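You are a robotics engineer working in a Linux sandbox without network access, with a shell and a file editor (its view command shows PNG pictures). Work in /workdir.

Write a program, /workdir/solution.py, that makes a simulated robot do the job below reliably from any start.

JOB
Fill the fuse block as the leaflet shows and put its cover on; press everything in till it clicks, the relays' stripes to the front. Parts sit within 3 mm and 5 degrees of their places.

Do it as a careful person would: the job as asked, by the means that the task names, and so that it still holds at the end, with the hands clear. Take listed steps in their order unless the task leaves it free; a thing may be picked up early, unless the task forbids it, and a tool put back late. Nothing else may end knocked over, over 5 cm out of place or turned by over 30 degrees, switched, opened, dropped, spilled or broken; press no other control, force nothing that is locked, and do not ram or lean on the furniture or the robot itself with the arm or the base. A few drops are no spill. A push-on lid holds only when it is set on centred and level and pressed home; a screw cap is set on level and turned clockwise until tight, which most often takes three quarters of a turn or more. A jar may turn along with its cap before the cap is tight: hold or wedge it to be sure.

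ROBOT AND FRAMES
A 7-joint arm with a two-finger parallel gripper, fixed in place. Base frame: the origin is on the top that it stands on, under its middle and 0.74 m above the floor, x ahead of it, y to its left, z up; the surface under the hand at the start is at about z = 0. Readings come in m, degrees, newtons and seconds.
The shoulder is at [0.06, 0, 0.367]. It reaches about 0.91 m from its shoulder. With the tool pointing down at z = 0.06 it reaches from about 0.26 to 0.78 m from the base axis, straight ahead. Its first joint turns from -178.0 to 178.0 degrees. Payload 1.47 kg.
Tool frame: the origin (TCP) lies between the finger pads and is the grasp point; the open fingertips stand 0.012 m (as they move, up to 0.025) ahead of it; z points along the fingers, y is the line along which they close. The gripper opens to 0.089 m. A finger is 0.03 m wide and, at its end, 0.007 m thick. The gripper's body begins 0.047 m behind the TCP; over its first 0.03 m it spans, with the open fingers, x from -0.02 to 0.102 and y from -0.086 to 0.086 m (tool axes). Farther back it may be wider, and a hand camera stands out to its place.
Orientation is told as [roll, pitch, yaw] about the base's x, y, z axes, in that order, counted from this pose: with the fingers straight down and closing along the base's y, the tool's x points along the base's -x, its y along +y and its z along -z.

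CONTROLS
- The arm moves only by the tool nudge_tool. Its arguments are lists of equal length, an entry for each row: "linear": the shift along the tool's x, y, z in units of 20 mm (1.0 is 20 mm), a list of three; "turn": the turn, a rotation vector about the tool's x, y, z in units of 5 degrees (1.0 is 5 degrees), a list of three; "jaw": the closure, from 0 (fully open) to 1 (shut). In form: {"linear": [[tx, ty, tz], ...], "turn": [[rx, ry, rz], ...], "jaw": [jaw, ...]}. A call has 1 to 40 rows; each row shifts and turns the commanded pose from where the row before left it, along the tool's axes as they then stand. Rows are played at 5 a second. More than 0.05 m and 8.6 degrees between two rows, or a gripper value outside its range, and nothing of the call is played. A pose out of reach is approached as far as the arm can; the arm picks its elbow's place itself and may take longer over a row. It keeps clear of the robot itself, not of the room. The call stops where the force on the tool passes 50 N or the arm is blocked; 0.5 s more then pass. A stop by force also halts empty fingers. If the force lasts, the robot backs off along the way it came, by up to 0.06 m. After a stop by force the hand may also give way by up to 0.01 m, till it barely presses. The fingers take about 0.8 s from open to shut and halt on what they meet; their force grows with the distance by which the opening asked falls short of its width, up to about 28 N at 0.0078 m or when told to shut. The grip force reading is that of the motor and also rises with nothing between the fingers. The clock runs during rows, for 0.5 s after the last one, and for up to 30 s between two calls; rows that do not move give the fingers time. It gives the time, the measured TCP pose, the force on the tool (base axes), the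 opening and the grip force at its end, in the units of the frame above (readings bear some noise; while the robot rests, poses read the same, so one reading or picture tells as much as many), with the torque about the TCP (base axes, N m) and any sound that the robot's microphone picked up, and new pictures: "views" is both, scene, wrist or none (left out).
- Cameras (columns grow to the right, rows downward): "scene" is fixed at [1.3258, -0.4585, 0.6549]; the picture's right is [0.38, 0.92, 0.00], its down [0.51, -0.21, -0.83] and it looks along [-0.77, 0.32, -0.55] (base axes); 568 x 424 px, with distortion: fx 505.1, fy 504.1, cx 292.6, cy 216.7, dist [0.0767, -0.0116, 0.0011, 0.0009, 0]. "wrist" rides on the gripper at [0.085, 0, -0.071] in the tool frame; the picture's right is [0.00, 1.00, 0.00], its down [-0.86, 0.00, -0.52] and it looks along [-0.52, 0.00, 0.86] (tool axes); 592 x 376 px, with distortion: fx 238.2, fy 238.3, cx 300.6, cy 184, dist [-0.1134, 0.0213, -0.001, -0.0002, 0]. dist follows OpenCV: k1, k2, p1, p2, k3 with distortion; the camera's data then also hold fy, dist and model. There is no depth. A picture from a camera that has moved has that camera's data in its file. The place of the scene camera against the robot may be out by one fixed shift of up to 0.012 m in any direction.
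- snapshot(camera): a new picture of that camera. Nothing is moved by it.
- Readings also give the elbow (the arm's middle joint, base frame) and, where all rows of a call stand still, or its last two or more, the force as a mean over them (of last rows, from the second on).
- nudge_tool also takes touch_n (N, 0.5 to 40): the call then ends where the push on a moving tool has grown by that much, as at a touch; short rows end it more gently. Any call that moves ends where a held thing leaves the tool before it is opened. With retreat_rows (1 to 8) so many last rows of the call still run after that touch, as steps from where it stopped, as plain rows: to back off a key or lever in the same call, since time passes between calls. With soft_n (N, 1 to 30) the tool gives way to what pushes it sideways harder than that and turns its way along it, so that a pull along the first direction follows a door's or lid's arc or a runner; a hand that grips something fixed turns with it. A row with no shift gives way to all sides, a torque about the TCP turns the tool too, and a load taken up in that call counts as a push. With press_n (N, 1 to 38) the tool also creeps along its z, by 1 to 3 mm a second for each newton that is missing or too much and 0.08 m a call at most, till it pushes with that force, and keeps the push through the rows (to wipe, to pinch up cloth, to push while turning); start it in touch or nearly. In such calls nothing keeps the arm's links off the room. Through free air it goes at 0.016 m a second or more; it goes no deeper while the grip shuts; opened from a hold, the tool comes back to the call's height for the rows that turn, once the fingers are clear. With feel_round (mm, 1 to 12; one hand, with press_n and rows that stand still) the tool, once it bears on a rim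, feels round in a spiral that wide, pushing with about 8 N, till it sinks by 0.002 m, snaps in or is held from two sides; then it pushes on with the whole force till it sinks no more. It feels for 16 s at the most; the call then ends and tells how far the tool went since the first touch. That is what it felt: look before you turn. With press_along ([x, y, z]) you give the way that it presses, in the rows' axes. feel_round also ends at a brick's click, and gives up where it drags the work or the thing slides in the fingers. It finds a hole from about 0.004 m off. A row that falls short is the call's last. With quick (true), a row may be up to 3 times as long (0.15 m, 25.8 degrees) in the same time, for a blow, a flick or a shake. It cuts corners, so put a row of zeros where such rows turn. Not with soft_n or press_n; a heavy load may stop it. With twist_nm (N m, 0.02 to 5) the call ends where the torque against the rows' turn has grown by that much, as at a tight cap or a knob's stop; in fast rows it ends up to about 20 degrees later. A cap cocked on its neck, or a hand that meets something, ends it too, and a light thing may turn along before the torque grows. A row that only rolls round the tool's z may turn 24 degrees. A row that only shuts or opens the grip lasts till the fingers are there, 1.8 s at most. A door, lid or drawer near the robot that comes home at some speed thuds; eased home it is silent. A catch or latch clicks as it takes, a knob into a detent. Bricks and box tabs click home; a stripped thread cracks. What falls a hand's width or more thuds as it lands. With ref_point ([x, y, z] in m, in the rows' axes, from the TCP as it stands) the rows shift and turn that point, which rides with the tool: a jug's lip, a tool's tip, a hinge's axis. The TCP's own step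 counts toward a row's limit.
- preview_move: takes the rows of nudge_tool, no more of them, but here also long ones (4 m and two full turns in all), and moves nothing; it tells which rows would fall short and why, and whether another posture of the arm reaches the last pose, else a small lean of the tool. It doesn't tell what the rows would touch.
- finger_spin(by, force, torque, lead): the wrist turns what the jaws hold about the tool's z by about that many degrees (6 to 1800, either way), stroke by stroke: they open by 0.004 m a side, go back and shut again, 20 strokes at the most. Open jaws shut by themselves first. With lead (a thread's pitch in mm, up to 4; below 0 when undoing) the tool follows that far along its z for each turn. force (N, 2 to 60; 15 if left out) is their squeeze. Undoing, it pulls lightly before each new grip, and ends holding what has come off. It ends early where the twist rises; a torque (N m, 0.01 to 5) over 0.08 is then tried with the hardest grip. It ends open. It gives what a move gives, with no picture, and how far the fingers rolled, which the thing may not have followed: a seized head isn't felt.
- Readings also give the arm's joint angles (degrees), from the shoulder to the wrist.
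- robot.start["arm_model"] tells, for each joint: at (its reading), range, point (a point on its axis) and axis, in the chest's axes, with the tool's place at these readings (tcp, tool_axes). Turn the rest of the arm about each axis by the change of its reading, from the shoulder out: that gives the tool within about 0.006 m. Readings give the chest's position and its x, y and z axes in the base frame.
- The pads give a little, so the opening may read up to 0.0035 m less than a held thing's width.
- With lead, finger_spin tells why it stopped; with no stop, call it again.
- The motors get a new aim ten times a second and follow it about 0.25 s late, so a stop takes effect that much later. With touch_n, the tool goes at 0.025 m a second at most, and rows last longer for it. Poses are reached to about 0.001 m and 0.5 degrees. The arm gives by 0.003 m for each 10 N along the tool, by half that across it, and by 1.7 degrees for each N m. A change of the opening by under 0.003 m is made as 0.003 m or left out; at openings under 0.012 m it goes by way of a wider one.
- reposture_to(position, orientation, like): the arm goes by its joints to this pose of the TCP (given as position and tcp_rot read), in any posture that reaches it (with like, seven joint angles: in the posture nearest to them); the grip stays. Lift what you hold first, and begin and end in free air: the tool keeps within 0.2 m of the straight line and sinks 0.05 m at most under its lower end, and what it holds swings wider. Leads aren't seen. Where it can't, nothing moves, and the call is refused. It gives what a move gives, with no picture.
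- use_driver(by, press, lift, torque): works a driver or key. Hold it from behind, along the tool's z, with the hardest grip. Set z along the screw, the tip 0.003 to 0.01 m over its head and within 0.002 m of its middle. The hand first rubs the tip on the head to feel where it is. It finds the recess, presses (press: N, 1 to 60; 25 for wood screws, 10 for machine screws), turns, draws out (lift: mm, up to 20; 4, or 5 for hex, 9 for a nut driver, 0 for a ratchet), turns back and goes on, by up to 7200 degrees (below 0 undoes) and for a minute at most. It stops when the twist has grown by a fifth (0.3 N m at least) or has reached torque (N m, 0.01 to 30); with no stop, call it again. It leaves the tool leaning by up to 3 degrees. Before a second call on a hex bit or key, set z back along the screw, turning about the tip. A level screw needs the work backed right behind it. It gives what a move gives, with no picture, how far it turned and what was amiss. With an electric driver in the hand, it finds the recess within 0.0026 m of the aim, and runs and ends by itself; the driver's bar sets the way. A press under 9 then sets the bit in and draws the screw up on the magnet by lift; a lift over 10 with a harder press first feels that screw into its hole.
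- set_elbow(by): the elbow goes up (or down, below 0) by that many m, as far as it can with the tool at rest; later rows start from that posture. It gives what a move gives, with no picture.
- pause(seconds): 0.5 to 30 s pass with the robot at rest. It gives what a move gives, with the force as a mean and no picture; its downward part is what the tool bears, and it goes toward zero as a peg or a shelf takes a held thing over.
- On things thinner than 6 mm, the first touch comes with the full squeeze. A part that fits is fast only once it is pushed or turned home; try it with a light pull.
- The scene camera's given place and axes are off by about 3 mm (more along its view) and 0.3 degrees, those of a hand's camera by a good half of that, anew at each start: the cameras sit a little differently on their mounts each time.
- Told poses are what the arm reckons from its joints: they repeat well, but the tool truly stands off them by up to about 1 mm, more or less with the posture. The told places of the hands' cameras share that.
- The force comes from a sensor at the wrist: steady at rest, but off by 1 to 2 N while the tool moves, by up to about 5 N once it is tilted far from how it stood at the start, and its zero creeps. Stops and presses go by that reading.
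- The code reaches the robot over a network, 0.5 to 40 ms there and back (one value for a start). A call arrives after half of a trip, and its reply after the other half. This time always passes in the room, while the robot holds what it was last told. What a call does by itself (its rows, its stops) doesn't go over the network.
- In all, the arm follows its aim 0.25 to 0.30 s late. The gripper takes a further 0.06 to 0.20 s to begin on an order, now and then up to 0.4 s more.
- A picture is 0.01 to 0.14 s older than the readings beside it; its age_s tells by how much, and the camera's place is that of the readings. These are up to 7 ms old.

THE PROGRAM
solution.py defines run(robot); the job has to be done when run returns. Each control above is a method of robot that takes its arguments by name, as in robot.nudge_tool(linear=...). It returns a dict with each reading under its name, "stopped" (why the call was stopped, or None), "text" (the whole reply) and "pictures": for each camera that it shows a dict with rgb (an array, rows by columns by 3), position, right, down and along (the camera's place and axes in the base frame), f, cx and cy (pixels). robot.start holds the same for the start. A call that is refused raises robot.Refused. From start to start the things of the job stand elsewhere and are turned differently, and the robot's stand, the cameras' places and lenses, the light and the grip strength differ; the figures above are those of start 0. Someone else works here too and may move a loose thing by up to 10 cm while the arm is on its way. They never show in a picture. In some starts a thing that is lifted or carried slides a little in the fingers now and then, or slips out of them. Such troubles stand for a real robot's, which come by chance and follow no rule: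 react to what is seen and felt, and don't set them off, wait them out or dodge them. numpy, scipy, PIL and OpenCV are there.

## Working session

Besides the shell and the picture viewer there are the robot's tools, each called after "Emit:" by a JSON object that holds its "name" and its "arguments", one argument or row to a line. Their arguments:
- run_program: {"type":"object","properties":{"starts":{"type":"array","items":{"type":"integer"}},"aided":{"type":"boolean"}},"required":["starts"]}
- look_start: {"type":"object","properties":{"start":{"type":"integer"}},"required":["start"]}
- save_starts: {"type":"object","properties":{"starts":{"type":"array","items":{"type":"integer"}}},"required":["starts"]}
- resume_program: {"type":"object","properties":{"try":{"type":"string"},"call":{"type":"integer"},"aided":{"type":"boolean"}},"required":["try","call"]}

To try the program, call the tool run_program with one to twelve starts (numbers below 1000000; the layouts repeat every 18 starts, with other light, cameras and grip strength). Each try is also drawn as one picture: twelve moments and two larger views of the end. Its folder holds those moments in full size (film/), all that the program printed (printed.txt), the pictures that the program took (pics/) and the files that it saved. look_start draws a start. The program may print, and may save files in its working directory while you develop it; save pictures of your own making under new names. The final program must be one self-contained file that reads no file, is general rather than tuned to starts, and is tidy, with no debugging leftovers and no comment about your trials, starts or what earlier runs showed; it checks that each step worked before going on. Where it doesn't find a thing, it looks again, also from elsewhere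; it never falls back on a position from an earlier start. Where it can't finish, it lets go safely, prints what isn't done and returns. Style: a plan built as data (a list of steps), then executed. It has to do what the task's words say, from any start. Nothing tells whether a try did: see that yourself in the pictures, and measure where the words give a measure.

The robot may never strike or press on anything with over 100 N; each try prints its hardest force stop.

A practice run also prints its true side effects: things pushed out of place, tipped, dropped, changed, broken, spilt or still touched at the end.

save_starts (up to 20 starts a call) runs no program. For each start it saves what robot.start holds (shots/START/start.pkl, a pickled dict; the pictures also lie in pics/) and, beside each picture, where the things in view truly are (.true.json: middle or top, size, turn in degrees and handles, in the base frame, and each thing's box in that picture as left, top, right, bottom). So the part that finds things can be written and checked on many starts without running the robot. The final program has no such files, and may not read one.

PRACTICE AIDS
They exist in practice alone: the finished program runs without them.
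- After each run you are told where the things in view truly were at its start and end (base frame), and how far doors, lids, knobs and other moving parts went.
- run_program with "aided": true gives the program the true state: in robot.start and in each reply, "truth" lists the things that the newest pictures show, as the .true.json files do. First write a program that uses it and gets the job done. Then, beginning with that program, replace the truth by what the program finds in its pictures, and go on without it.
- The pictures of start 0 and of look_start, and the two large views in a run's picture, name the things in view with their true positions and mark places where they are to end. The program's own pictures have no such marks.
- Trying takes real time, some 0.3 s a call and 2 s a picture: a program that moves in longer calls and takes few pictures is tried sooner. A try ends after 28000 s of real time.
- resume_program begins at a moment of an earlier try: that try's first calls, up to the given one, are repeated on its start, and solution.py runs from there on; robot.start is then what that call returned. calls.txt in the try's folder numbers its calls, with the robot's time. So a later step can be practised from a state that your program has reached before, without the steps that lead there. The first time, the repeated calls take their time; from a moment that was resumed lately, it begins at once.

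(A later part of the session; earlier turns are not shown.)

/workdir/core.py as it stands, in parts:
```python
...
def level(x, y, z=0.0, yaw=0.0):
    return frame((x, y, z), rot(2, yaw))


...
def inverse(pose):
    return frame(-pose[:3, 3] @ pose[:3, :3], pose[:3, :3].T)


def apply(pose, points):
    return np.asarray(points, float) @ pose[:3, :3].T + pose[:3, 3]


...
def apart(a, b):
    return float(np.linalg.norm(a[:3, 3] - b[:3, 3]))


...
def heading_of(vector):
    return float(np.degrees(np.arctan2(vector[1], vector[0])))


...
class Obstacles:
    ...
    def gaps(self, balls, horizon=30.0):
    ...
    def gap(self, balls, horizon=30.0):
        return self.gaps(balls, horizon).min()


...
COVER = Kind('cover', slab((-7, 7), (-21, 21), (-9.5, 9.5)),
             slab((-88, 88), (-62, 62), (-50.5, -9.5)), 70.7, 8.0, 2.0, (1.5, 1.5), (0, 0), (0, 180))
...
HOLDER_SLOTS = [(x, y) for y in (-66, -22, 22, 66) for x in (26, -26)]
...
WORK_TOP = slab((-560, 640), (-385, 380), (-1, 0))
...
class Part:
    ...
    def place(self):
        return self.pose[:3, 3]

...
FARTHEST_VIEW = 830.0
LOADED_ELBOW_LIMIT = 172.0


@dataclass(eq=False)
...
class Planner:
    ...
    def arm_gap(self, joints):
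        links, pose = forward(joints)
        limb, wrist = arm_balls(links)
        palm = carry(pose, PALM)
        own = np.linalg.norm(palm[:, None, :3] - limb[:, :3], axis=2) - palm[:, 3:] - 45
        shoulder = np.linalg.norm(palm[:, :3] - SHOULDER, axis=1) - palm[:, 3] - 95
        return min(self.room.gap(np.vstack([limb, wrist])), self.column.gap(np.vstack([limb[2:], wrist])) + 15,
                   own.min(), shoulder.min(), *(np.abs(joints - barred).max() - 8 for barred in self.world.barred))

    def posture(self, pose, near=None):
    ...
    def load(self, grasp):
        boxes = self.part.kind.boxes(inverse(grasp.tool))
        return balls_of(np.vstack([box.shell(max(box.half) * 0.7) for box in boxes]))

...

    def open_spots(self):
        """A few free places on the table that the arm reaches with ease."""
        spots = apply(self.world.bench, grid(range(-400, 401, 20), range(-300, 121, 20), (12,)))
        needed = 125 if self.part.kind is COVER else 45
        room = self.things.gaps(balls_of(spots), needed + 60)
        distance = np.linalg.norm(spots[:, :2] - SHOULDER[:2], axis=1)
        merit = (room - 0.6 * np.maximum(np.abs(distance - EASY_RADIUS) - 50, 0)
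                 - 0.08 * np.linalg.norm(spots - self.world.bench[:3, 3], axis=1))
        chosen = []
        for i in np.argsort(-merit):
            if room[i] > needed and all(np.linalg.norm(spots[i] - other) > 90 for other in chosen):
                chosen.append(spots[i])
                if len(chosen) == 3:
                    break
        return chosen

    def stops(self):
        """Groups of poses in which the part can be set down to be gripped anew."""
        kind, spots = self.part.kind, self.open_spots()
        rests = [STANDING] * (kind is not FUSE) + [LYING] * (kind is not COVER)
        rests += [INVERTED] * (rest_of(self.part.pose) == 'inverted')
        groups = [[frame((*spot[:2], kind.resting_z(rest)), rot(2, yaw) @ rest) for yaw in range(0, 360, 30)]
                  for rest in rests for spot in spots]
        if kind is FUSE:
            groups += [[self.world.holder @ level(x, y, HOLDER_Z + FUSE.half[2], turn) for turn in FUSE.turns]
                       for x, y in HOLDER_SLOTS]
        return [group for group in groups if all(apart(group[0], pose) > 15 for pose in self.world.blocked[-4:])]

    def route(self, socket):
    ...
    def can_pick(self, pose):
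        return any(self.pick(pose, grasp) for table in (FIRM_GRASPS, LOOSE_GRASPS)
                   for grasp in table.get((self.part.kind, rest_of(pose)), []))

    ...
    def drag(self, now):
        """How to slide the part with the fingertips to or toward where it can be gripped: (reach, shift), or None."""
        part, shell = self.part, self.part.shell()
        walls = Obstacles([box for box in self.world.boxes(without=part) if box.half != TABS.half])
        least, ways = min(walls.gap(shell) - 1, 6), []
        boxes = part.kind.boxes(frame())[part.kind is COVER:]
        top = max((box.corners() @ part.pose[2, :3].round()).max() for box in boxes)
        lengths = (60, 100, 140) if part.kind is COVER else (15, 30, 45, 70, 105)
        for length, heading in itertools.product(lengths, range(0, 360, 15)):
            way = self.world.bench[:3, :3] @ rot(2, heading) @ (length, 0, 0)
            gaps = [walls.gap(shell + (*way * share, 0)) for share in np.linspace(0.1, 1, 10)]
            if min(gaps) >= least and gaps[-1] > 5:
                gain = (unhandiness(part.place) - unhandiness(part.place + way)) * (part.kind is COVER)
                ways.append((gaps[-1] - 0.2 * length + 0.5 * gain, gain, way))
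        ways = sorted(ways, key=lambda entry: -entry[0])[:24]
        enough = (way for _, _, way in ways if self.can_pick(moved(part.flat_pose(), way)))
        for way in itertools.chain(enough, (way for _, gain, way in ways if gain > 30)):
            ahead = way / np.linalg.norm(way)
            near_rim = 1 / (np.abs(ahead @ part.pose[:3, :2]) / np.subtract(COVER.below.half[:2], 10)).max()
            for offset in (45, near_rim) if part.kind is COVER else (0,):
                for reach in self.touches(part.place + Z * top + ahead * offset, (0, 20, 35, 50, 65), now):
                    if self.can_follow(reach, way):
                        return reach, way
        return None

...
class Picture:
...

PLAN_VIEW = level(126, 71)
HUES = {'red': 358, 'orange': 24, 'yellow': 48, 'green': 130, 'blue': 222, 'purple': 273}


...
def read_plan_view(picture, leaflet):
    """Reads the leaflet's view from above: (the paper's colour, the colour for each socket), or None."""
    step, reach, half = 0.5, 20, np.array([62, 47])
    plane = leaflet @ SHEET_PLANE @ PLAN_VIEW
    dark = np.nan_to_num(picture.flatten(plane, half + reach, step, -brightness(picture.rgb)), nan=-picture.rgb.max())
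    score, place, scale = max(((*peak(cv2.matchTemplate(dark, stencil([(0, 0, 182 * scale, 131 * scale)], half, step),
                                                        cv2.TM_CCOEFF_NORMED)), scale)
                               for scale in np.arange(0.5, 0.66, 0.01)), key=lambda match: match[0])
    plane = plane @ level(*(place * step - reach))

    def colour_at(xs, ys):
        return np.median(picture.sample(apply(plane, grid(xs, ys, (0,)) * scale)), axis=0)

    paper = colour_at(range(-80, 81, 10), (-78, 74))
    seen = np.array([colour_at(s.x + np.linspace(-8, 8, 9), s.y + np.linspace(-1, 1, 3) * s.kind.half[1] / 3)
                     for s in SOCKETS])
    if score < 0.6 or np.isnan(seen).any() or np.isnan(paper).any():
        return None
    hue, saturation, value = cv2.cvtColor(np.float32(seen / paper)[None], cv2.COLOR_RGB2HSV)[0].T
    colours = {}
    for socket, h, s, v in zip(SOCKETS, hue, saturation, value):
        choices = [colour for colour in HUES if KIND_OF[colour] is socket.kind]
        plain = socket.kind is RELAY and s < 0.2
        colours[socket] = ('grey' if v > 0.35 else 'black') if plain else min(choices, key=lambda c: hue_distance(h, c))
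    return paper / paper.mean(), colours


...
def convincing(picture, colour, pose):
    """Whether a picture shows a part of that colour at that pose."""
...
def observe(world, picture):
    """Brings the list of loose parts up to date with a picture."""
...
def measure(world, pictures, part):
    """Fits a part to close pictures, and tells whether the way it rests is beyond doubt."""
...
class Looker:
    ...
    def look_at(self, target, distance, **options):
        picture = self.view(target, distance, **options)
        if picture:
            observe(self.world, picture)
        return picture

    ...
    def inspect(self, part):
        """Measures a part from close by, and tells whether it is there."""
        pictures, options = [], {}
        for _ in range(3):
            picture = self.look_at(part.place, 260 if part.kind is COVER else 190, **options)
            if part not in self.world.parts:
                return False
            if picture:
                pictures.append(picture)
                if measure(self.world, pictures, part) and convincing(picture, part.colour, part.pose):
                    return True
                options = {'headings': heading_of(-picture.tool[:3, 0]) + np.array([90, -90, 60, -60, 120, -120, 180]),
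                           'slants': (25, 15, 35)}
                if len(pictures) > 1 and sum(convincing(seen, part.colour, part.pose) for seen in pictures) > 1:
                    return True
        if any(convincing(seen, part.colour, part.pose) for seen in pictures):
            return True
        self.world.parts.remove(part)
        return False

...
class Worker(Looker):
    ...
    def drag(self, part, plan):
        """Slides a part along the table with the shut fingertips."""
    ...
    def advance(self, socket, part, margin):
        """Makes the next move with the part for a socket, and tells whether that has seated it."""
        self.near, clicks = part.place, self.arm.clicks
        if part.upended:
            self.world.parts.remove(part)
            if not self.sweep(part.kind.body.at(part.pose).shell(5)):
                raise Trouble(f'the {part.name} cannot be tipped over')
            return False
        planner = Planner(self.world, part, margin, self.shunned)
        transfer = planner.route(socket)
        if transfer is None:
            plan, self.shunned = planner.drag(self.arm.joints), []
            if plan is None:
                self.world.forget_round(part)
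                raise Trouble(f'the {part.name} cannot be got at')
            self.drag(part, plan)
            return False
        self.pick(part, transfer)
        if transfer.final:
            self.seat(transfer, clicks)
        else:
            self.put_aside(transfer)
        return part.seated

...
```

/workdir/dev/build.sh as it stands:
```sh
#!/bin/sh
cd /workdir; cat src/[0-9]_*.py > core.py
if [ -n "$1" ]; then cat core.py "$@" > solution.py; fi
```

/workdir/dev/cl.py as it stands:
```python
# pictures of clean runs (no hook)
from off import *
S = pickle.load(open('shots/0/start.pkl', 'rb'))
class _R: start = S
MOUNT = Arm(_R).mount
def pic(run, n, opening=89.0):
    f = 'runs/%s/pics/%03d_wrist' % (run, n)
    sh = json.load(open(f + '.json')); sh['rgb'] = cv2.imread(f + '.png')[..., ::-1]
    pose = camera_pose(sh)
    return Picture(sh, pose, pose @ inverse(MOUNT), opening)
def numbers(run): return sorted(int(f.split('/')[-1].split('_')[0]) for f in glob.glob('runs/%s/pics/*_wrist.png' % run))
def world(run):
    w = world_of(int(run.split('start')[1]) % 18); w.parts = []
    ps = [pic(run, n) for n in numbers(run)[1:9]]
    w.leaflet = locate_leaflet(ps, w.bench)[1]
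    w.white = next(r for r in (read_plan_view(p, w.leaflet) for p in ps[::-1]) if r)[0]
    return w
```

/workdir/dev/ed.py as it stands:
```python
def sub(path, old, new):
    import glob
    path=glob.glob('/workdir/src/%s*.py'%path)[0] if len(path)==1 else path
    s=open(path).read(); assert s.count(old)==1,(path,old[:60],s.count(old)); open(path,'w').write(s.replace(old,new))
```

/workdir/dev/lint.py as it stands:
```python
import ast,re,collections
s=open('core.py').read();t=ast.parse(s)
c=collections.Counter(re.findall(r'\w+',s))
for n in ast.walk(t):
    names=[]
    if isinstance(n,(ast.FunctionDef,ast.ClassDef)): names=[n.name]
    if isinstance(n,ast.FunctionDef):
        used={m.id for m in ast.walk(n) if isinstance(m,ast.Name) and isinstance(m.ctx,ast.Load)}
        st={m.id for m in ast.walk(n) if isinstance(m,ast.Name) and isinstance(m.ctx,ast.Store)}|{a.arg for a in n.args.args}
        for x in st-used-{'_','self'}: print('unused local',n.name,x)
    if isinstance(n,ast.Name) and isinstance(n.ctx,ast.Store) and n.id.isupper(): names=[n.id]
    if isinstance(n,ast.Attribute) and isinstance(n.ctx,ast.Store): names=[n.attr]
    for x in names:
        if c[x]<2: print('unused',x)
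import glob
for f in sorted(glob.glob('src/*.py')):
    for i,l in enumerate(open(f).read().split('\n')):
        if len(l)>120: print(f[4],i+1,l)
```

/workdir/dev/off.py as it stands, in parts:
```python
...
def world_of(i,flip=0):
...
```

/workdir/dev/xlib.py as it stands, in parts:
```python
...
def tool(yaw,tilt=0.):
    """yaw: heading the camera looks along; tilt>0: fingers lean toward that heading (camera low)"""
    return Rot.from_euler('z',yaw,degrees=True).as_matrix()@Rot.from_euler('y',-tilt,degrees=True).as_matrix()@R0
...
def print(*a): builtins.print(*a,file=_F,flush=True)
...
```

```bash
cd /workdir/dev; cat > e101.py <<'E'
from ed import sub
sub('5', '''    """Reads the leaflet's view from above: (the paper's colour, the colour for each socket), or None."""''',
'''    """Reads the leaflet's view from above: (the camera's tint, the colour for each socket), or None.

    Colours are judged against the printed block's grey, as the paper may be overexposed.
    """''')
sub('5', '''    paper = colour_at(range(-80, 81, 10), (-78, 74))
''', '''    paper, grey = colour_at(range(-80, 81, 10), (-78, 74)), colour_at(range(-70, 71, 3), (-25, -23)) / PRINTED_GREY
''')
sub('5', '''    if score < 0.6 or np.isnan(seen).any() or np.isnan(paper).any():
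        return None
    hue, saturation, value = cv2.cvtColor(np.float32(seen / paper)[None], cv2.COLOR_RGB2HSV)[0].T
''', '''    if score < 0.6 or np.isnan([*seen, paper, grey]).any():
        return None
    hue, saturation, value = cv2.cvtColor(np.float32(seen / grey)[None], cv2.COLOR_RGB2HSV)[0].T
    warm = hue[(hue > 15) & (hue < 70) & (saturation > 0.2)]
    if len(warm) and np.ptp(warm) > 8:
        hue += (HUES['orange'] + HUES['yellow'] - warm.min() - warm.max()) / 2
''')
sub('5', '''    return paper / paper.mean(), colours''', '''    tint = np.sqrt(paper * grey)
    return tint / tint.mean(), colours''')
sub('5', '''PLAN_VIEW = level(126, 71)
''', '''PLAN_VIEW = level(126, 71)
PRINTED_GREY = np.array([0.266, 0.28, 0.283])
''')
sub('3', '''        chosen = []
        for i in np.argsort(-merit):
            if room[i] > needed and all(np.linalg.norm(spots[i] - other) > 90 for other in chosen):
''', '''        chosen = []
        for i in np.argsort(-merit):
            if room[i] > needed and self.usable(spots[i]) and all(np.linalg.norm(spots[i] - s) > 90 for s in chosen):
''')
sub('3', '''    def open_spots(self):''', '''    def usable(self, place):
        """Whether putting a part down at a place has not failed lately."""
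        return all(np.linalg.norm(place[:2] - pose[:2, 3]) > 25 for pose in self.world.blocked[-4:])

    def open_spots(self):''')
sub('3', '''                       for x, y in HOLDER_SLOTS]
        return [group for group in groups if all(apart(group[0], pose) > 15 for pose in self.world.blocked[-4:])]
''', '''                       for x, y in HOLDER_SLOTS if self.usable(apply(self.world.holder, (x, y, 0)))]
        return groups
''')
sub('3', '''            if min(gaps) >= least and gaps[-1] > 5:
''', '''            end = apply(inverse(self.world.bench @ WORK_TOP.pose), part.place + way)
            if min(gaps) >= least and gaps[-1] > 5 and (np.abs(end) + 30 < WORK_TOP.half)[:2].all():
''')
sub('3', '''        return min(self.room.gap(np.vstack([limb, wrist])), self.column.gap(np.vstack([limb[2:], wrist])) + 15,
                   own.min(), shoulder.min(), *(np.abs(joints - barred).max() - 8 for barred in self.world.barred))
''', '''        return min(self.room.gap(np.vstack([limb + (0, 0, 0, ELBOW_PLAY), wrist])),
                   self.column.gap(np.vstack([limb[2:], wrist])) + 15, own.min(), shoulder.min(),
                   *(np.abs(joints - barred).max() - 8 for barred in self.world.barred))
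''')
sub('3', '''LOADED_ELBOW_LIMIT = 172.0
''', '''LOADED_ELBOW_LIMIT = 172.0
ELBOW_PLAY = 35.0
''')
sub('7', '''        pictures, options = [], {}
        for _ in range(3):
            picture = self.look_at(part.place, 260 if part.kind is COVER else 190, **options)
            if part not in self.world.parts:
                return False
            if picture:
                pictures.append(picture)
                if measure(self.world, pictures, part) and convincing(picture, part.colour, part.pose):
                    return True
                options = {'headings': heading_of(-picture.tool[:3, 0]) + np.array([90, -90, 60, -60, 120, -120, 180]),
                           'slants': (25, 15, 35)}
                if len(pictures) > 1 and sum(convincing(seen, part.colour, part.pose) for seen in pictures) > 1:
                    return True
''', '''        pictures, options, distance = [], {}, 260 if part.kind is COVER else 190
        for _ in range(3):
            picture = self.look_at(part.place, distance, **options)
            if part not in self.world.parts:
                return False
            if picture is None:
                distance += 55
                continue
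            pictures.append(picture)
            if measure(self.world, pictures, part) and convincing(picture, part.colour, part.pose):
                return True
            options = {'headings': heading_of(-picture.tool[:3, 0]) + np.array([90, -90, 60, -60, 120, -120, 180]),
                       'slants': (25, 15, 35)}
            if len(pictures) > 1 and sum(convincing(seen, part.colour, part.pose) for seen in pictures) > 1:
                return True
''')
sub('8', '''            plan, self.shunned = planner.drag(self.arm.joints), []
            if plan is None:
''', '''            stuck = not planner.can_pick(part.pose) or part.kind is COVER
            plan, self.shunned = stuck and planner.drag(self.arm.joints), []
            if not plan:
''')
E
cp ../core.py ../old_042.py; PYTHONPATH=.:$PYTHONPATH python e101.py; cd ..; dev/build.sh; python dev/lint.py; awk 'length>120' core.py
cat > dev/c25.py <<'E'
from cl import *
D = pickle.load(open('dev/plans.pkl', 'rb')); want = 'grey purple black green blue yellow orange red yellow orange green'.split(); bad = 0
for s, e in D.items():
    r = read_plan_view(pic(e['run'], e['n']), e['leaflet'])
    if not r or list(r[1].values()) != want: print(s, r); bad += 1
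print(len(D), bad)
E
PYTHONPATH=dev:$PYTHONPATH python dev/c25.py; (python dev/p2.py 0 2 4 6 8 10 12 14 16 > /tmp/a0 & python dev/p2.py 1 3 5 7 9 11 13 15 17 > /tmp/a1; wait); cat /tmp/a0 /tmp/a1
```

```text
unused run
97 0
0 0 2s F3[-343  124]DRAG[15.  0.] lean35[w34 l35 c1.2/0.6/0.0 ly]
0 180 2s F3[-341  136]DRAG[15.  0.] lean35[w34 l35 c1.2/0.6/0.0 ly]
2 0 2s block[356 -10]DRAG[-15.5  58. ] lean-35[w42 l-45 c3.0/0.5/0.1 st]
2 180 3s block[356 -10]DRAG[-15.5  58. ] lean-35[w42 l-45 c3.0/0.5/0.1 st]
4 0 2s 
4 180 1s 
6 0 2s 
6 180 3s 
8 0 1s F5[-337   30]DRAG[15.  0.] lean35
8 180 1s F5[-345   20]DRAG[15.  0.] lean35[w34 l20 c1.0/0.8/0.0 ly]
10 0 3s 
10 180 3s 
12 0 1s 
12 180 1s 
14 0 3s block[345 -15]DRAG[ 36.2 135.2] lean20
14 180 2s block[345 -15]DRAG[ 36.2 135.2] lean20
16 0 1s 
16 180 1s 
1 0 3s F2[113  56]DRAG[-0. 30.] lean-0[w29 l20 c0.6/0.7/0.0 ly] block[356 -17]DRAG[ 36.2 135.2] lean20
1 180 5s F2[122  47]DRAG[-0. 15.] lean-0[w34 l-20 c1.4/0.4/0.0 ly] block[356 -17]DRAG[ 36.2 135.2] lean20
3 0 1s F2[-337   49]DRAG[15.  0.] lean35[w34 l35 c1.2/0.6/0.0 ly]
3 180 2s F2[-331   39]DRAG[15.  0.] lean20[w29 l-50 c0.8/0.6/0.1 ly]
5 0 2s 
5 180 2s 
7 0 1s F8[-297  -47]DRAG[-21.2 -21.2] lean35
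7 180 1s F8[-293  -35]DRAG[-21.2 -21.2] lean35[w29 l35 c0.4/0.6/0.0 ly]
9 0 1s 
9 180 2s 
11 0 5s F2[-240  231]DRAG[-13.    7.5] lean-20[w29 l-20 c0.2/0.0/0.1 ly]
11 180 6s F2[-248  241]DRAG[-10.6  10.6] lean-20[w29 l20 c0.3/0.0/0.5 ly]
13 0 3s 
13 180 2s 
15 0 2s F6[-116  -27]DRAG[-18.1 -67.6] lean-0
15 180 3s F6[-110  -16]DRAG[-18.1 -67.6] lean-0[w29 l0 c0.0/0.0/0.0 ly]
17 0 4s 
17 180 4s 
```

```bash
cd /workdir/dev; cat > e102.py <<'E'
from ed import sub
sub('8', '''            stuck = not planner.can_pick(part.pose) or part.kind is COVER
            plan, self.shunned = stuck and planner.drag(self.arm.joints), []
            if not plan:
''', '''            too_wary = (self.world.barred or self.world.blocked) and planner.can_pick(part.pose)
            plan, self.shunned = None if too_wary else planner.drag(self.arm.joints), []
            if plan is None:
''')
E
PYTHONPATH=.:$PYTHONPATH python e102.py; cd ..; dev/build.sh; python dev/lint.py
cat > dev/c26.py <<'E'
from cl import *
import collections
D = pickle.load(open('dev/plans.pkl', 'rb'))
for s in (1057, 15, 67, 90):
    e = D[s]; w = world_of(s % 18); T = w.parts; w.leaflet = e['leaflet']; ps = [pic(e['run'], n) for n in e['ns'][:10]]
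    w.white = read_plan_view(pic(e['run'], e['n']), e['leaflet'])[0]; good = collections.defaultdict(list)
    for p in ps:
        w.parts = []; observe(w, p)
        for q in w.parts:
            m = [i for i, t in enumerate(T) if t.kind is q.kind and np.linalg.norm(q.place[:2] - t.place[:2]) < 18]
            if m: good[m[0]].append((q.colour, round(q.range)))
    print(s, [v for v in good.values() if len({c for c, _ in v}) > 1])
E
PYTHONPATH=dev:$PYTHONPATH python dev/c26.py; dev/build.sh dev/hook.py dev/t2.py; cat dev/sum.py
```

```text
unused run
1057 [[('black', 321), ('black', 351), ('grey', 351)]]
15 [[('black', 377), ('black', 317), ('black', 343), ('grey', 343), ('black', 327)]]
67 [[('black', 379), ('black', 320), ('black', 331), ('grey', 465)]]
90 [[('grey', 379), ('black', 248), ('black', 319), ('black', 343), ('black', 330), ('grey', 330)]]
# usage: sum.py run... : compact summary of out.txt
import sys,re,glob
for pat in sys.argv[1:]:
  for d in sorted(glob.glob('runs/'+pat+'*'),key=lambda d:(d[:8],int(d.split('start')[1]))):
    out=[];n=0
    try: lines=open(d+'/out.txt').read().split('\n')
    except OSError: print(d,'no out');continue
    for l in lines:
        w=l.split()
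        if len(w)<2: continue
        if not w[0].startswith('#'): out.append('\n'+l[:150]);continue
        if w[1]=='sink' and w[2] in('4','5','8'): n+=1
        elif w[1]=='pick': out.append('.')
        elif w[1]=='drag': out.append('D')
        elif w[1]=='swept': out.append('S!' if 'STOPPED' in l else 'S')
        elif w[1]=='DROP': out.append('<%s>'%w[0])
        elif w[1]=='fit': out.append('%s%s '%(w[2],'(%d)'%n if n>1 else ''));n=0
        elif w[1]=='PRINT' and 'test drop' in l: pass
        elif w[1]=='PRINT': out.append('[%s %s]'%(w[0],re.sub('Trying again: |the ','',' '.join(w[2:]))[:48]))
        elif w[1]=='END': out.append('END '+w[2])
        elif w[1]=='Traceback': out.append('\nTraceback')
    print(d[5:],''.join(out))
```

Emit:
{"name": "run_program", "arguments": {
  "starts": [88,89,95,199,200,202,204,209,210,212,213,215]
}}

```text
start 88: the program ran to its end; ended at 1015 s after 616 calls; force stops 2, the hardest at 50 N; side effects: none; picture: runs/044_start88/film.png
truly, at the start (base frame, m): blade fuse middle [0.562, 0.038, 0.004], turned 3.0 degrees; blade fuse middle [0.417, -0.083, 0.004], turned -129.0 degrees; blade fuse middle [0.491, -0.328, 0.004], turned 118.0 degrees; blade fuse middle [0.215, -0.203, 0.004], turned 86.0 degrees; blade fuse middle [0.541, -0.236, 0.004], turned 163.0 degrees; blade fuse middle [0.403, 0.04, 0.004], turned 16.0 degrees; blade fuse middle [0.417, -0.258, 0.004], turned 42.0 degrees; blade fuse middle [0.432, -0.172, 0.004], turned 139.0 degrees; plug-in relay middle [0.725, -0.132, 0.025], turned 0.0 degrees; plug-in relay middle [0.725, -0.008, 0.025], turned 0.0 degrees; plug-in relay middle [0.725, -0.07, 0.025], turned 0.0 degrees; fuse cover middle [0.894, -0.028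, 0.03], turned -69.0 degrees
truly, at the end (base frame, m): blade fuse middle [0.61, -0.142, 0.032], turned 180.0 degrees; blade fuse middle [0.53, -0.106, 0.032], turned 180.0 degrees; blade fuse middle [0.53, -0.142, 0.032], turned 180.0 degrees; blade fuse middle [0.57, -0.142, 0.033], turned -180.0 degrees; blade fuse middle [0.49, -0.142, 0.033], turned 180.0 degrees; blade fuse middle [0.57, -0.106, 0.033], turned 180.0 degrees; blade fuse middle [0.61, -0.106, 0.032], turned 180.0 degrees; blade fuse middle [0.49, -0.106, 0.033], turned 180.0 degrees; plug-in relay middle [0.496, -0.064, 0.035], turned 0.0 degrees; plug-in relay middle [0.55, -0.064, 0.036], turned 0.0 degrees; plug-in relay middle [0.604, -0.064, 0.035], turned 0.0 degrees; fuse cover middle [0.55, -0.1, 0.05], turned 0.0 degrees

start 89: the program ran to its end; ended at 976 s after 571 calls; force stops 0; side effects: none; picture: runs/044_start89/film.png
truly, at the start (base frame, m): blade fuse middle [0.05, 0.439, 0.004], turned 109.0 degrees; blade fuse middle [0.393, 0.447, 0.004], turned -72.0 degrees; blade fuse middle [0.322, 0.382, 0.004], turned -134.0 degrees; blade fuse middle [0.245, 0.63, 0.004], turned -35.0 degrees; blade fuse middle [0.254, 0.544, 0.004], turned -104.0 degrees; blade fuse middle [0.371, 0.306, 0.004], turned -160.0 degrees; blade fuse middle [0.165, 0.589, 0.004], turned 172.0 degrees; blade fuse middle [0.42, 0.529, 0.004], turned 172.0 degrees; plug-in relay middle [0.218, 0.075, 0.025], turned -90.0 degrees; plug-in relay middle [0.342, 0.075, 0.025], turned -90.0 degrees; plug-in relay middle [0.28, 0.075, 0.025], turned -90.0 degrees; fuse cover middle [0.34, -0.136, 0.03], turned -172.0 degrees
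truly, at the end (base frame, m): blade fuse middle [0.244, 0.31, 0.032], turned 90.0 degrees; blade fuse middle [0.244, 0.27, 0.032], turned 90.0 degrees; blade fuse middle [0.208, 0.27, 0.033], turned -90.0 degrees; blade fuse middle [0.244, 0.19, 0.033], turned -90.0 degrees; blade fuse middle [0.208, 0.31, 0.033], turned 90.0 degrees; blade fuse middle [0.244, 0.23, 0.033], turned -90.0 degrees; blade fuse middle [0.208, 0.23, 0.033], turned -90.0 degrees; blade fuse middle [0.208, 0.191, 0.033], turned -90.0 degrees; plug-in relay middle [0.286, 0.304, 0.035], turned -90.0 degrees; plug-in relay middle [0.286, 0.25, 0.035], turned -90.0 degrees; plug-in relay middle [0.286, 0.196, 0.036], turned -90.0 degrees; fuse cover middle [0.25, 0.25, 0.05], turned -90.0 degrees; leaflet middle [0.526, 0.269, 0.133], turned -90.0 degrees

start 95: the program ran to its end; ended at 1106 s after 684 calls; force stops 1, the hardest at 50 N; side effects: none; picture: runs/044_start95/film.png
truly, at the start (base frame, m): blade fuse middle [0.231, -0.191, 0.004], turned -103.0 degrees; blade fuse middle [0.4, -0.239, 0.004], turned 16.0 degrees; blade fuse middle [0.381, -0.118, 0.008], turned -172.0 degrees; blade fuse middle [0.46, 0.014, 0.004], turned 158.0 degrees; blade fuse middle [0.189, 0.114, 0.004], turned 119.0 degrees; blade fuse middle [0.517, 0.032, 0.004], turned 76.0 degrees; blade fuse middle [0.396, 0.009, 0.004], turned 81.0 degrees; blade fuse middle [0.599, 0.013, 0.004], turned 3.0 degrees; plug-in relay middle [0.594, -0.195, 0.014], turned 37.0 degrees; plug-in relay middle [0.675, -0.008, 0.025], turned 0.0 degrees; plug-in relay middle [0.675, -0.07, 0.025], turned 0.0 degrees; fuse cover middle [0.829, -0.12, 0.03], turned 158.0 degrees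; leaflet middle [0.493, 0.194, 0.133], turned -6.0 degrees
truly, at the end (base frame, m): blade fuse middle [0.56, -0.142, 0.032], turned 180.0 degrees; blade fuse middle [0.48, -0.106, 0.033], turned 180.0 degrees; blade fuse middle [0.48, -0.142, 0.033], turned 180.0 degrees; blade fuse middle [0.56, -0.106, 0.032], turned -180.0 degrees; blade fuse middle [0.44, -0.142, 0.033], turned 180.0 degrees; blade fuse middle [0.52, -0.106, 0.032], turned 180.0 degrees; blade fuse middle [0.52, -0.142, 0.033], turned 180.0 degrees; blade fuse middle [0.44, -0.106, 0.032], turned -180.0 degrees; plug-in relay middle [0.446, -0.064, 0.035], turned 0.0 degrees; plug-in relay middle [0.5, -0.064, 0.035], turned 0.0 degrees; plug-in relay middle [0.554, -0.064, 0.035], turned 0.0 degrees; fuse cover middle [0.5, -0.1, 0.05], turned -180.0 degrees; leaflet middle [0.493, 0.194, 0.133], turned -6.0 degrees

start 199: the program ran to its end; ended at 1465 s after 858 calls; force stops 0; side effects: none; picture: runs/044_start199/film.png
truly, at the start (base frame, m): blade fuse middle [0.442, 0.31, 0.004], turned -86.0 degrees; blade fuse middle [0.378, -0.049, 0.004], turned 89.0 degrees; blade fuse middle [0.338, 0.203, 0.004], turned 107.0 degrees; blade fuse middle [0.58, 0.078, 0.004], turned -17.0 degrees; blade fuse middle [0.684, 0.071, 0.004], turned 176.0 degrees; blade fuse middle [0.34, 0.114, 0.004], turned -47.0 degrees; blade fuse middle [0.583, 0.354, 0.004], turned -121.0 degrees; blade fuse middle [0.519, 0.31, 0.004], turned 145.0 degrees; plug-in relay middle [0.213, 0.122, 0.014], turned 37.0 degrees; plug-in relay middle [0.366, -0.118, 0.025], turned -135.0 degrees; plug-in relay middle [0.322, -0.074, 0.025], turned -135.0 degrees; fuse cover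 middle [0.161, -0.169, 0.03], turned 110.0 degrees; leaflet middle [0.542, -0.217, 0.133], turned -143.0 degrees
truly, at the end (base frame, m): blade fuse middle [0.463, 0.118, 0.033], turned 45.0 degrees; blade fuse middle [0.434, 0.089, 0.033], turned 45.0 degrees; blade fuse middle [0.409, 0.115, 0.033], turned 45.0 degrees; blade fuse middle [0.378, 0.033, 0.032], turned 45.0 degrees; blade fuse middle [0.437, 0.143, 0.033], turned 45.0 degrees; blade fuse middle [0.406, 0.061, 0.033], turned 45.0 degrees; blade fuse middle [0.381, 0.087, 0.033], turned -135.0 degrees; blade fuse middle [0.352, 0.058, 0.033], turned -135.0 degrees; plug-in relay middle [0.488, 0.083, 0.036], turned -135.0 degrees; plug-in relay middle [0.45, 0.045, 0.036], turned -135.0 degrees; plug-in relay middle [0.412, 0.007, 0.035], turned -135.0 degrees; fuse cover middle [0.424, 0.071, 0.05], turned 45.0 degrees

start 200: the program ran to its end; ended at 1051 s after 621 calls; force stops 1, the hardest at 50 N; side effects: none; picture: runs/044_start200/film.png
truly, at the start (base frame, m): blade fuse middle [0.544, 0.053, 0.004], turned 112.0 degrees; blade fuse middle [0.454, 0.048, 0.004], turned -107.0 degrees; blade fuse middle [0.493, -0.275, 0.004], turned -124.0 degrees; blade fuse middle [0.377, 0.108, 0.004], turned 66.0 degrees; blade fuse middle [0.257, 0.12, 0.004], turned 7.0 degrees; blade fuse middle [0.544, -0.182, 0.004], turned 179.0 degrees; blade fuse middle [0.642, -0.175, 0.004], turned -117.0 degrees; blade fuse middle [0.664, -0.067, 0.006], turned 0.0 degrees; plug-in relay middle [0.599, -0.257, 0.014], turned 60.0 degrees; plug-in relay middle [0.656, 0.029, 0.014], turned 176.0 degrees; plug-in relay middle [0.725, -0.02, 0.025], turned 0.0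 degrees; fuse cover middle [0.906, -0.06, 0.03], turned 146.0 degrees; leaflet middle [0.535, 0.257, 0.133], turned -1.0 degrees
truly, at the end (base frame, m): blade fuse middle [0.49, -0.056, 0.033], turned -180.0 degrees; blade fuse middle [0.53, -0.056, 0.032], turned 180.0 degrees; blade fuse middle [0.53, -0.092, 0.033], turned 180.0 degrees; blade fuse middle [0.57, -0.092, 0.033], turned 180.0 degrees; blade fuse middle [0.49, -0.092, 0.033], turned 180.0 degrees; blade fuse middle [0.57, -0.056, 0.033], turned -180.0 degrees; blade fuse middle [0.61, -0.056, 0.033], turned 180.0 degrees; blade fuse middle [0.61, -0.092, 0.032], turned 180.0 degrees; plug-in relay middle [0.496, -0.014, 0.035], turned 0.0 degrees; plug-in relay middle [0.55, -0.014, 0.035], turned 0.0 degrees; plug-in relay middle [0.604, -0.014, 0.035], turned 0.0 degrees; fuse cover middle [0.55, -0.05, 0.05], turned -180.0 degrees

start 202: the program ran to its end; ended at 927 s after 553 calls; force stops 0; side effects: none; picture: runs/044_start202/film.png
truly, at the start (base frame, m): blade fuse middle [0.392, -0.425, 0.004], turned 19.0 degrees; blade fuse middle [0.229, -0.591, 0.004], turned -46.0 degrees; blade fuse middle [0.256, -0.314, 0.004], turned 10.0 degrees; blade fuse middle [0.13, -0.492, 0.004], turned -69.0 degrees; blade fuse middle [0.041, -0.407, 0.004], turned 121.0 degrees; blade fuse middle [-0.086, -0.296, 0.004], turned 65.0 degrees; blade fuse middle [0.008, -0.238, 0.004], turned -87.0 degrees; blade fuse middle [0.257, -0.137, 0.004], turned 127.0 degrees; plug-in relay middle [0.225, -0.694, 0.014], turned -77.0 degrees; plug-in relay middle [0.436, -0.518, 0.025], turned -45.0 degrees; plug-in relay middle [0.392, -0.562, 0.025], turned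 -45.0 degrees; fuse cover middle [0.465, -0.686, 0.03], turned -117.0 degrees; leaflet middle [0.494, -0.273, 0.133], turned -45.0 degrees
truly, at the end (base frame, m): blade fuse middle [0.201, -0.422, 0.032], turned 135.0 degrees; blade fuse middle [0.229, -0.45, 0.032], turned 135.0 degrees; blade fuse middle [0.258, -0.478, 0.032], turned 135.0 degrees; blade fuse middle [0.286, -0.506, 0.032], turned 135.0 degrees; blade fuse middle [0.175, -0.447, 0.033], turned 135.0 degrees; blade fuse middle [0.204, -0.475, 0.033], turned 135.0 degrees; blade fuse middle [0.232, -0.504, 0.032], turned 135.0 degrees; blade fuse middle [0.261, -0.532, 0.033], turned 135.0 degrees; plug-in relay middle [0.235, -0.396, 0.035], turned -45.0 degrees; plug-in relay middle [0.273, -0.434, 0.035], turned -45.0 degrees; plug-in relay middle [0.311, -0.472, 0.035], turned -45.0 degrees; fuse cover middle [0.247, -0.46, 0.05], turned -45.0 degrees; leaflet middle [0.494, -0.273, 0.133], turned -45.0 degrees

start 204: the program ran to its end; ended at 1051 s after 624 calls; force stops 0; side effects: none; picture: runs/044_start204/film.png
truly, at the start (base frame, m): blade fuse middle [0.542, -0.139, 0.004], turned 149.0 degrees; blade fuse middle [0.718, -0.23, 0.004], turned -11.0 degrees; blade fuse middle [0.386, -0.403, 0.004], turned -101.0 degrees; blade fuse middle [0.656, -0.359, 0.004], turned 43.0 degrees; blade fuse middle [0.476, -0.177, 0.004], turned -113.0 degrees; blade fuse middle [0.46, -0.282, 0.006], turned 156.0 degrees; blade fuse middle [0.329, -0.389, 0.004], turned 87.0 degrees; blade fuse middle [0.476, -0.343, 0.004], turned 67.0 degrees; plug-in relay middle [0.192, -0.101, 0.014], turned -90.0 degrees; plug-in relay middle [0.207, -0.389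, 0.014], turned 70.0 degrees; plug-in relay middle [0.175, -0.28, 0.025], turned -180.0 degrees; fuse cover middle [-0.012, -0.261, 0.03], turned 47.0 degrees; leaflet middle [0.318, -0.546, 0.133], turned 178.0 degrees; insulating tape middle [-0.2, -0.54, 0.01], turned 165.0 degrees
truly, at the end (base frame, m): blade fuse middle [0.29, -0.208, 0.032], turned 180.0 degrees; blade fuse middle [0.37, -0.244, 0.033], turned 0.0 degrees; blade fuse middle [0.37, -0.208, 0.033], turned 0.0 degrees; blade fuse middle [0.33, -0.208, 0.033], turned 180.0 degrees; blade fuse middle [0.41, -0.208, 0.032], turned 0.0 degrees; blade fuse middle [0.33, -0.244, 0.033], turned 0.0 degrees; blade fuse middle [0.29, -0.244, 0.032], turned 0.0 degrees; blade fuse middle [0.41, -0.244, 0.033], turned 0.0 degrees; plug-in relay middle [0.404, -0.286, 0.035], turned -180.0 degrees; plug-in relay middle [0.35, -0.286, 0.035], turned -180.0 degrees; plug-in relay middle [0.296, -0.286, 0.036], turned 180.0 degrees; fuse cover middle [0.35, -0.25, 0.05], turned 180.0 degrees

start 209: the program ran to its end; ended at 1090 s after 641 calls; force stops 2, the hardest at 50 N; side effects: none; picture: runs/044_start209/film.png
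truly, at the start (base frame, m): blade fuse middle [0.282, 0.669, 0.004], turned 96.0 degrees; blade fuse middle [0.486, 0.594, 0.004], turned -52.0 degrees; blade fuse middle [0.128, 0.641, 0.004], turned -109.0 degrees; blade fuse middle [0.347, 0.356, 0.004], turned 140.0 degrees; blade fuse middle [0.167, 0.462, 0.004], turned 78.0 degrees; blade fuse middle [0.111, 0.348, 0.004], turned 4.0 degrees; blade fuse middle [0.131, 0.577, 0.004], turned -30.0 degrees; blade fuse middle [0.366, 0.418, 0.004], turned 72.0 degrees; plug-in relay middle [0.218, 0.175, 0.025], turned -90.0 degrees; plug-in relay middle [0.244, 0.096, 0.014], turned 87.0 degrees; plug-in relay middle [0.28, 0.175, 0.025], turned -90.0 degrees; fuse cover middle [0.239, -0.072, 0.03], turned 74.0 degrees; leaflet middle [0.54, 0.33, 0.133], turned -95.0 degrees
truly, at the end (base frame, m): blade fuse middle [0.208, 0.29, 0.032], turned 90.0 degrees; blade fuse middle [0.244, 0.37, 0.032], turned 90.0 degrees; blade fuse middle [0.208, 0.37, 0.033], turned 90.0 degrees; blade fuse middle [0.244, 0.29, 0.032], turned 90.0 degrees; blade fuse middle [0.208, 0.41, 0.032], turned 90.0 degrees; blade fuse middle [0.244, 0.33, 0.032], turned 90.0 degrees; blade fuse middle [0.208, 0.33, 0.033], turned 90.0 degrees; blade fuse middle [0.244, 0.41, 0.032], turned 90.0 degrees; plug-in relay middle [0.286, 0.404, 0.035], turned -90.0 degrees; plug-in relay middle [0.286, 0.35, 0.035], turned -90.0 degrees; plug-in relay middle [0.286, 0.296, 0.036], turned -90.0 degrees; fuse cover middle [0.25, 0.35, 0.05], turned 90.0 degrees

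start 210: the program ran to its end; ended at 965 s after 598 calls; force stops 2, the hardest at 50 N; side effects: none; picture: runs/044_start210/film.png
truly, at the start (base frame, m): blade fuse middle [0.412, -0.101, 0.004], turned -14.0 degrees; blade fuse middle [0.385, -0.479, 0.004], turned -6.0 degrees; blade fuse middle [0.107, -0.383, 0.004], turned -149.0 degrees; blade fuse middle [0.364, -0.414, 0.004], turned -138.0 degrees; blade fuse middle [0.228, -0.326, 0.007], turned -1.0 degrees; blade fuse middle [0.356, -0.541, 0.004], turned -169.0 degrees; blade fuse middle [0.405, -0.341, 0.004], turned 62.0 degrees; blade fuse middle [0.037, -0.255, 0.004], turned -27.0 degrees; plug-in relay middle [0.094, -0.574, 0.014], turned -57.0 degrees; plug-in relay middle [0.342, -0.625, 0.025], turned -90.0 degrees; plug-in relay middle [0.28, -0.625, 0.025], turned -90.0 degrees; fuse cover middle [0.149, -0.776, 0.03], turned -175.0 degrees; leaflet middle [0.544, -0.485, 0.133], turned -89.0 degrees
truly, at the end (base frame, m): blade fuse middle [0.208, -0.51, 0.033], turned 90.0 degrees; blade fuse middle [0.244, -0.43, 0.032], turned 90.0 degrees; blade fuse middle [0.208, -0.43, 0.033], turned 90.0 degrees; blade fuse middle [0.244, -0.511, 0.032], turned 90.0 degrees; blade fuse middle [0.208, -0.39, 0.032], turned 90.0 degrees; blade fuse middle [0.244, -0.47, 0.033], turned 90.0 degrees; blade fuse middle [0.208, -0.471, 0.032], turned 90.0 degrees; blade fuse middle [0.244, -0.39, 0.033], turned 90.0 degrees; plug-in relay middle [0.286, -0.396, 0.035], turned -90.0 degrees; plug-in relay middle [0.286, -0.45, 0.035], turned -90.0 degrees; plug-in relay middle [0.286, -0.504, 0.035], turned -90.0 degrees; fuse cover middle [0.25, -0.45,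 0.05], turned 90.0 degrees; leaflet middle [0.544, -0.485, 0.133], turned -89.0 degrees

start 212: the program ran to its end; ended at 1003 s after 603 calls; force stops 2, the hardest at 50 N; side effects: none; picture: runs/044_start212/film.png
truly, at the start (base frame, m): blade fuse middle [0.499, 0.339, 0.004], turned 106.0 degrees; blade fuse middle [0.532, -0.042, 0.004], turned 168.0 degrees; blade fuse middle [0.577, 0.071, 0.004], turned -9.0 degrees; blade fuse middle [0.63, 0.023, 0.004], turned 47.0 degrees; blade fuse middle [0.369, 0.192, 0.004], turned -2.0 degrees; blade fuse middle [0.599, 0.332, 0.004], turned -134.0 degrees; blade fuse middle [0.694, 0.242, 0.004], turned -22.0 degrees; blade fuse middle [0.675, 0.092, 0.004], turned -113.0 degrees; plug-in relay middle [0.278, -0.03, 0.025], turned -135.0 degrees; plug-in relay middle [0.453, -0.123, 0.014], turned -57.0 degrees; plug-in relay middle [0.322, -0.074, 0.025], turned -135.0 degrees; fuse cover middle [0.17, -0.163, 0.03], turned -172.0 degrees; leaflet middle [0.633, -0.162, 0.133], turned -135.0 degrees; insulating tape middle [0.241, -0.523, 0.01], turned -150.0 degrees
truly, at the end (base frame, m): blade fuse middle [0.352, 0.058, 0.033], turned -135.0 degrees; blade fuse middle [0.434, 0.089, 0.033], turned 45.0 degrees; blade fuse middle [0.406, 0.061, 0.032], turned 45.0 degrees; blade fuse middle [0.378, 0.033, 0.033], turned 45.0 degrees; blade fuse middle [0.437, 0.143, 0.032], turned 45.0 degrees; blade fuse middle [0.409, 0.115, 0.032], turned 45.0 degrees; blade fuse middle [0.381, 0.087, 0.032], turned -135.0 degrees; blade fuse middle [0.463, 0.118, 0.032], turned 45.0 degrees; plug-in relay middle [0.488, 0.083, 0.036], turned -135.0 degrees; plug-in relay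 middle [0.45, 0.045, 0.035], turned -135.0 degrees; plug-in relay middle [0.412, 0.007, 0.035], turned -135.0 degrees; fuse cover middle [0.424, 0.071, 0.05], turned 45.0 degrees; leaflet middle [0.633, -0.162, 0.133], turned -135.0 degrees

start 213: the program ran to its end; ended at 1025 s after 617 calls; force stops 1, the hardest at 50 N; side effects: none; picture: runs/044_start213/film.png
truly, at the start (base frame, m): blade fuse middle [0.328, -0.266, 0.004], turned -35.0 degrees; blade fuse middle [0.25, -0.253, 0.004], turned -136.0 degrees; blade fuse middle [-0.071, -0.265, 0.004], turned -108.0 degrees; blade fuse middle [0.056, -0.375, 0.004], turned 104.0 degrees; blade fuse middle [0.269, -0.202, 0.004], turned 145.0 degrees; blade fuse middle [0.153, -0.324, 0.005], turned -76.0 degrees; blade fuse middle [0.219, -0.104, 0.004], turned -51.0 degrees; blade fuse middle [0.05, -0.464, 0.004], turned -71.0 degrees; plug-in relay middle [0.205, -0.54, 0.014], turned 146.0 degrees; plug-in relay middle [0.436, -0.447, 0.025], turned -45.0 degrees; plug-in relay middle [0.393, -0.491, 0.025], turned -45.0 degrees; fuse cover middle [0.489, -0.651, 0.03], turned -69.0 degrees; leaflet middle [0.515, -0.25, 0.133], turned -47.0 degrees
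truly, at the end (base frame, m): blade fuse middle [0.201, -0.351, 0.033], turned 135.0 degrees; blade fuse middle [0.23, -0.379, 0.032], turned 135.0 degrees; blade fuse middle [0.258, -0.407, 0.033], turned 135.0 degrees; blade fuse middle [0.286, -0.436, 0.033], turned 135.0 degrees; blade fuse middle [0.176, -0.376, 0.033], turned 135.0 degrees; blade fuse middle [0.204, -0.405, 0.033], turned 135.0 degrees; blade fuse middle [0.232, -0.433, 0.032], turned 135.0 degrees; blade fuse middle [0.261, -0.461, 0.032], turned 135.0 degrees; plug-in relay middle [0.235, -0.325, 0.035], turned -45.0 degrees; plug-in relay middle [0.273, -0.363, 0.035], turned -45.0 degrees; plug-in relay middle [0.311, -0.401, 0.035], turned -45.0 degrees; fuse cover middle [0.248, -0.389, 0.05], turned -45.0 degrees; leaflet middle [0.515, -0.25, 0.133], turned -47.0 degrees

start 215: the program ran to its end; ended at 988 s after 588 calls; force stops 2, the hardest at 50 N; side effects: none; picture: runs/044_start215/film.png
truly, at the start (base frame, m): blade fuse middle [0.05, 0.439, 0.004], turned 109.0 degrees; blade fuse middle [0.393, 0.447, 0.004], turned -72.0 degrees; blade fuse middle [0.322, 0.382, 0.004], turned -134.0 degrees; blade fuse middle [0.245, 0.63, 0.004], turned -35.0 degrees; blade fuse middle [0.254, 0.544, 0.004], turned -104.0 degrees; blade fuse middle [0.371, 0.306, 0.004], turned -160.0 degrees; blade fuse middle [0.165, 0.589, 0.004], turned 172.0 degrees; blade fuse middle [0.42, 0.529, 0.004], turned 172.0 degrees; plug-in relay middle [0.218, 0.075, 0.025], turned -90.0 degrees; plug-in relay middle [0.342, 0.075, 0.025], turned -90.0 degrees; plug-in relay middle [0.28, 0.075, 0.025], turned -90.0 degrees; fuse cover middle [0.34, -0.136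, 0.03], turned -172.0 degrees; leaflet middle [0.526, 0.269, 0.133], turned -90.0 degrees
truly, at the end (base frame, m): blade fuse middle [0.244, 0.31, 0.033], turned 90.0 degrees; blade fuse middle [0.244, 0.27, 0.033], turned 90.0 degrees; blade fuse middle [0.208, 0.27, 0.034], turned -90.0 degrees; blade fuse middle [0.244, 0.19, 0.032], turned -90.0 degrees; blade fuse middle [0.208, 0.31, 0.033], turned 90.0 degrees; blade fuse middle [0.244, 0.23, 0.033], turned -90.0 degrees; blade fuse middle [0.208, 0.23, 0.033], turned -90.0 degrees; blade fuse middle [0.208, 0.19, 0.032], turned -90.0 degrees; plug-in relay middle [0.286, 0.304, 0.035], turned -90.0 degrees; plug-in relay middle [0.286, 0.25, 0.035], turned -90.0 degrees; plug-in relay middle [0.286, 0.196, 0.035], turned -90.0 degrees; fuse cover middle [0.25, 0.25, 0.05], turned -90.0 degrees; leaflet middle [0.526, 0.269, 0.133], turned -90.0 degrees
```

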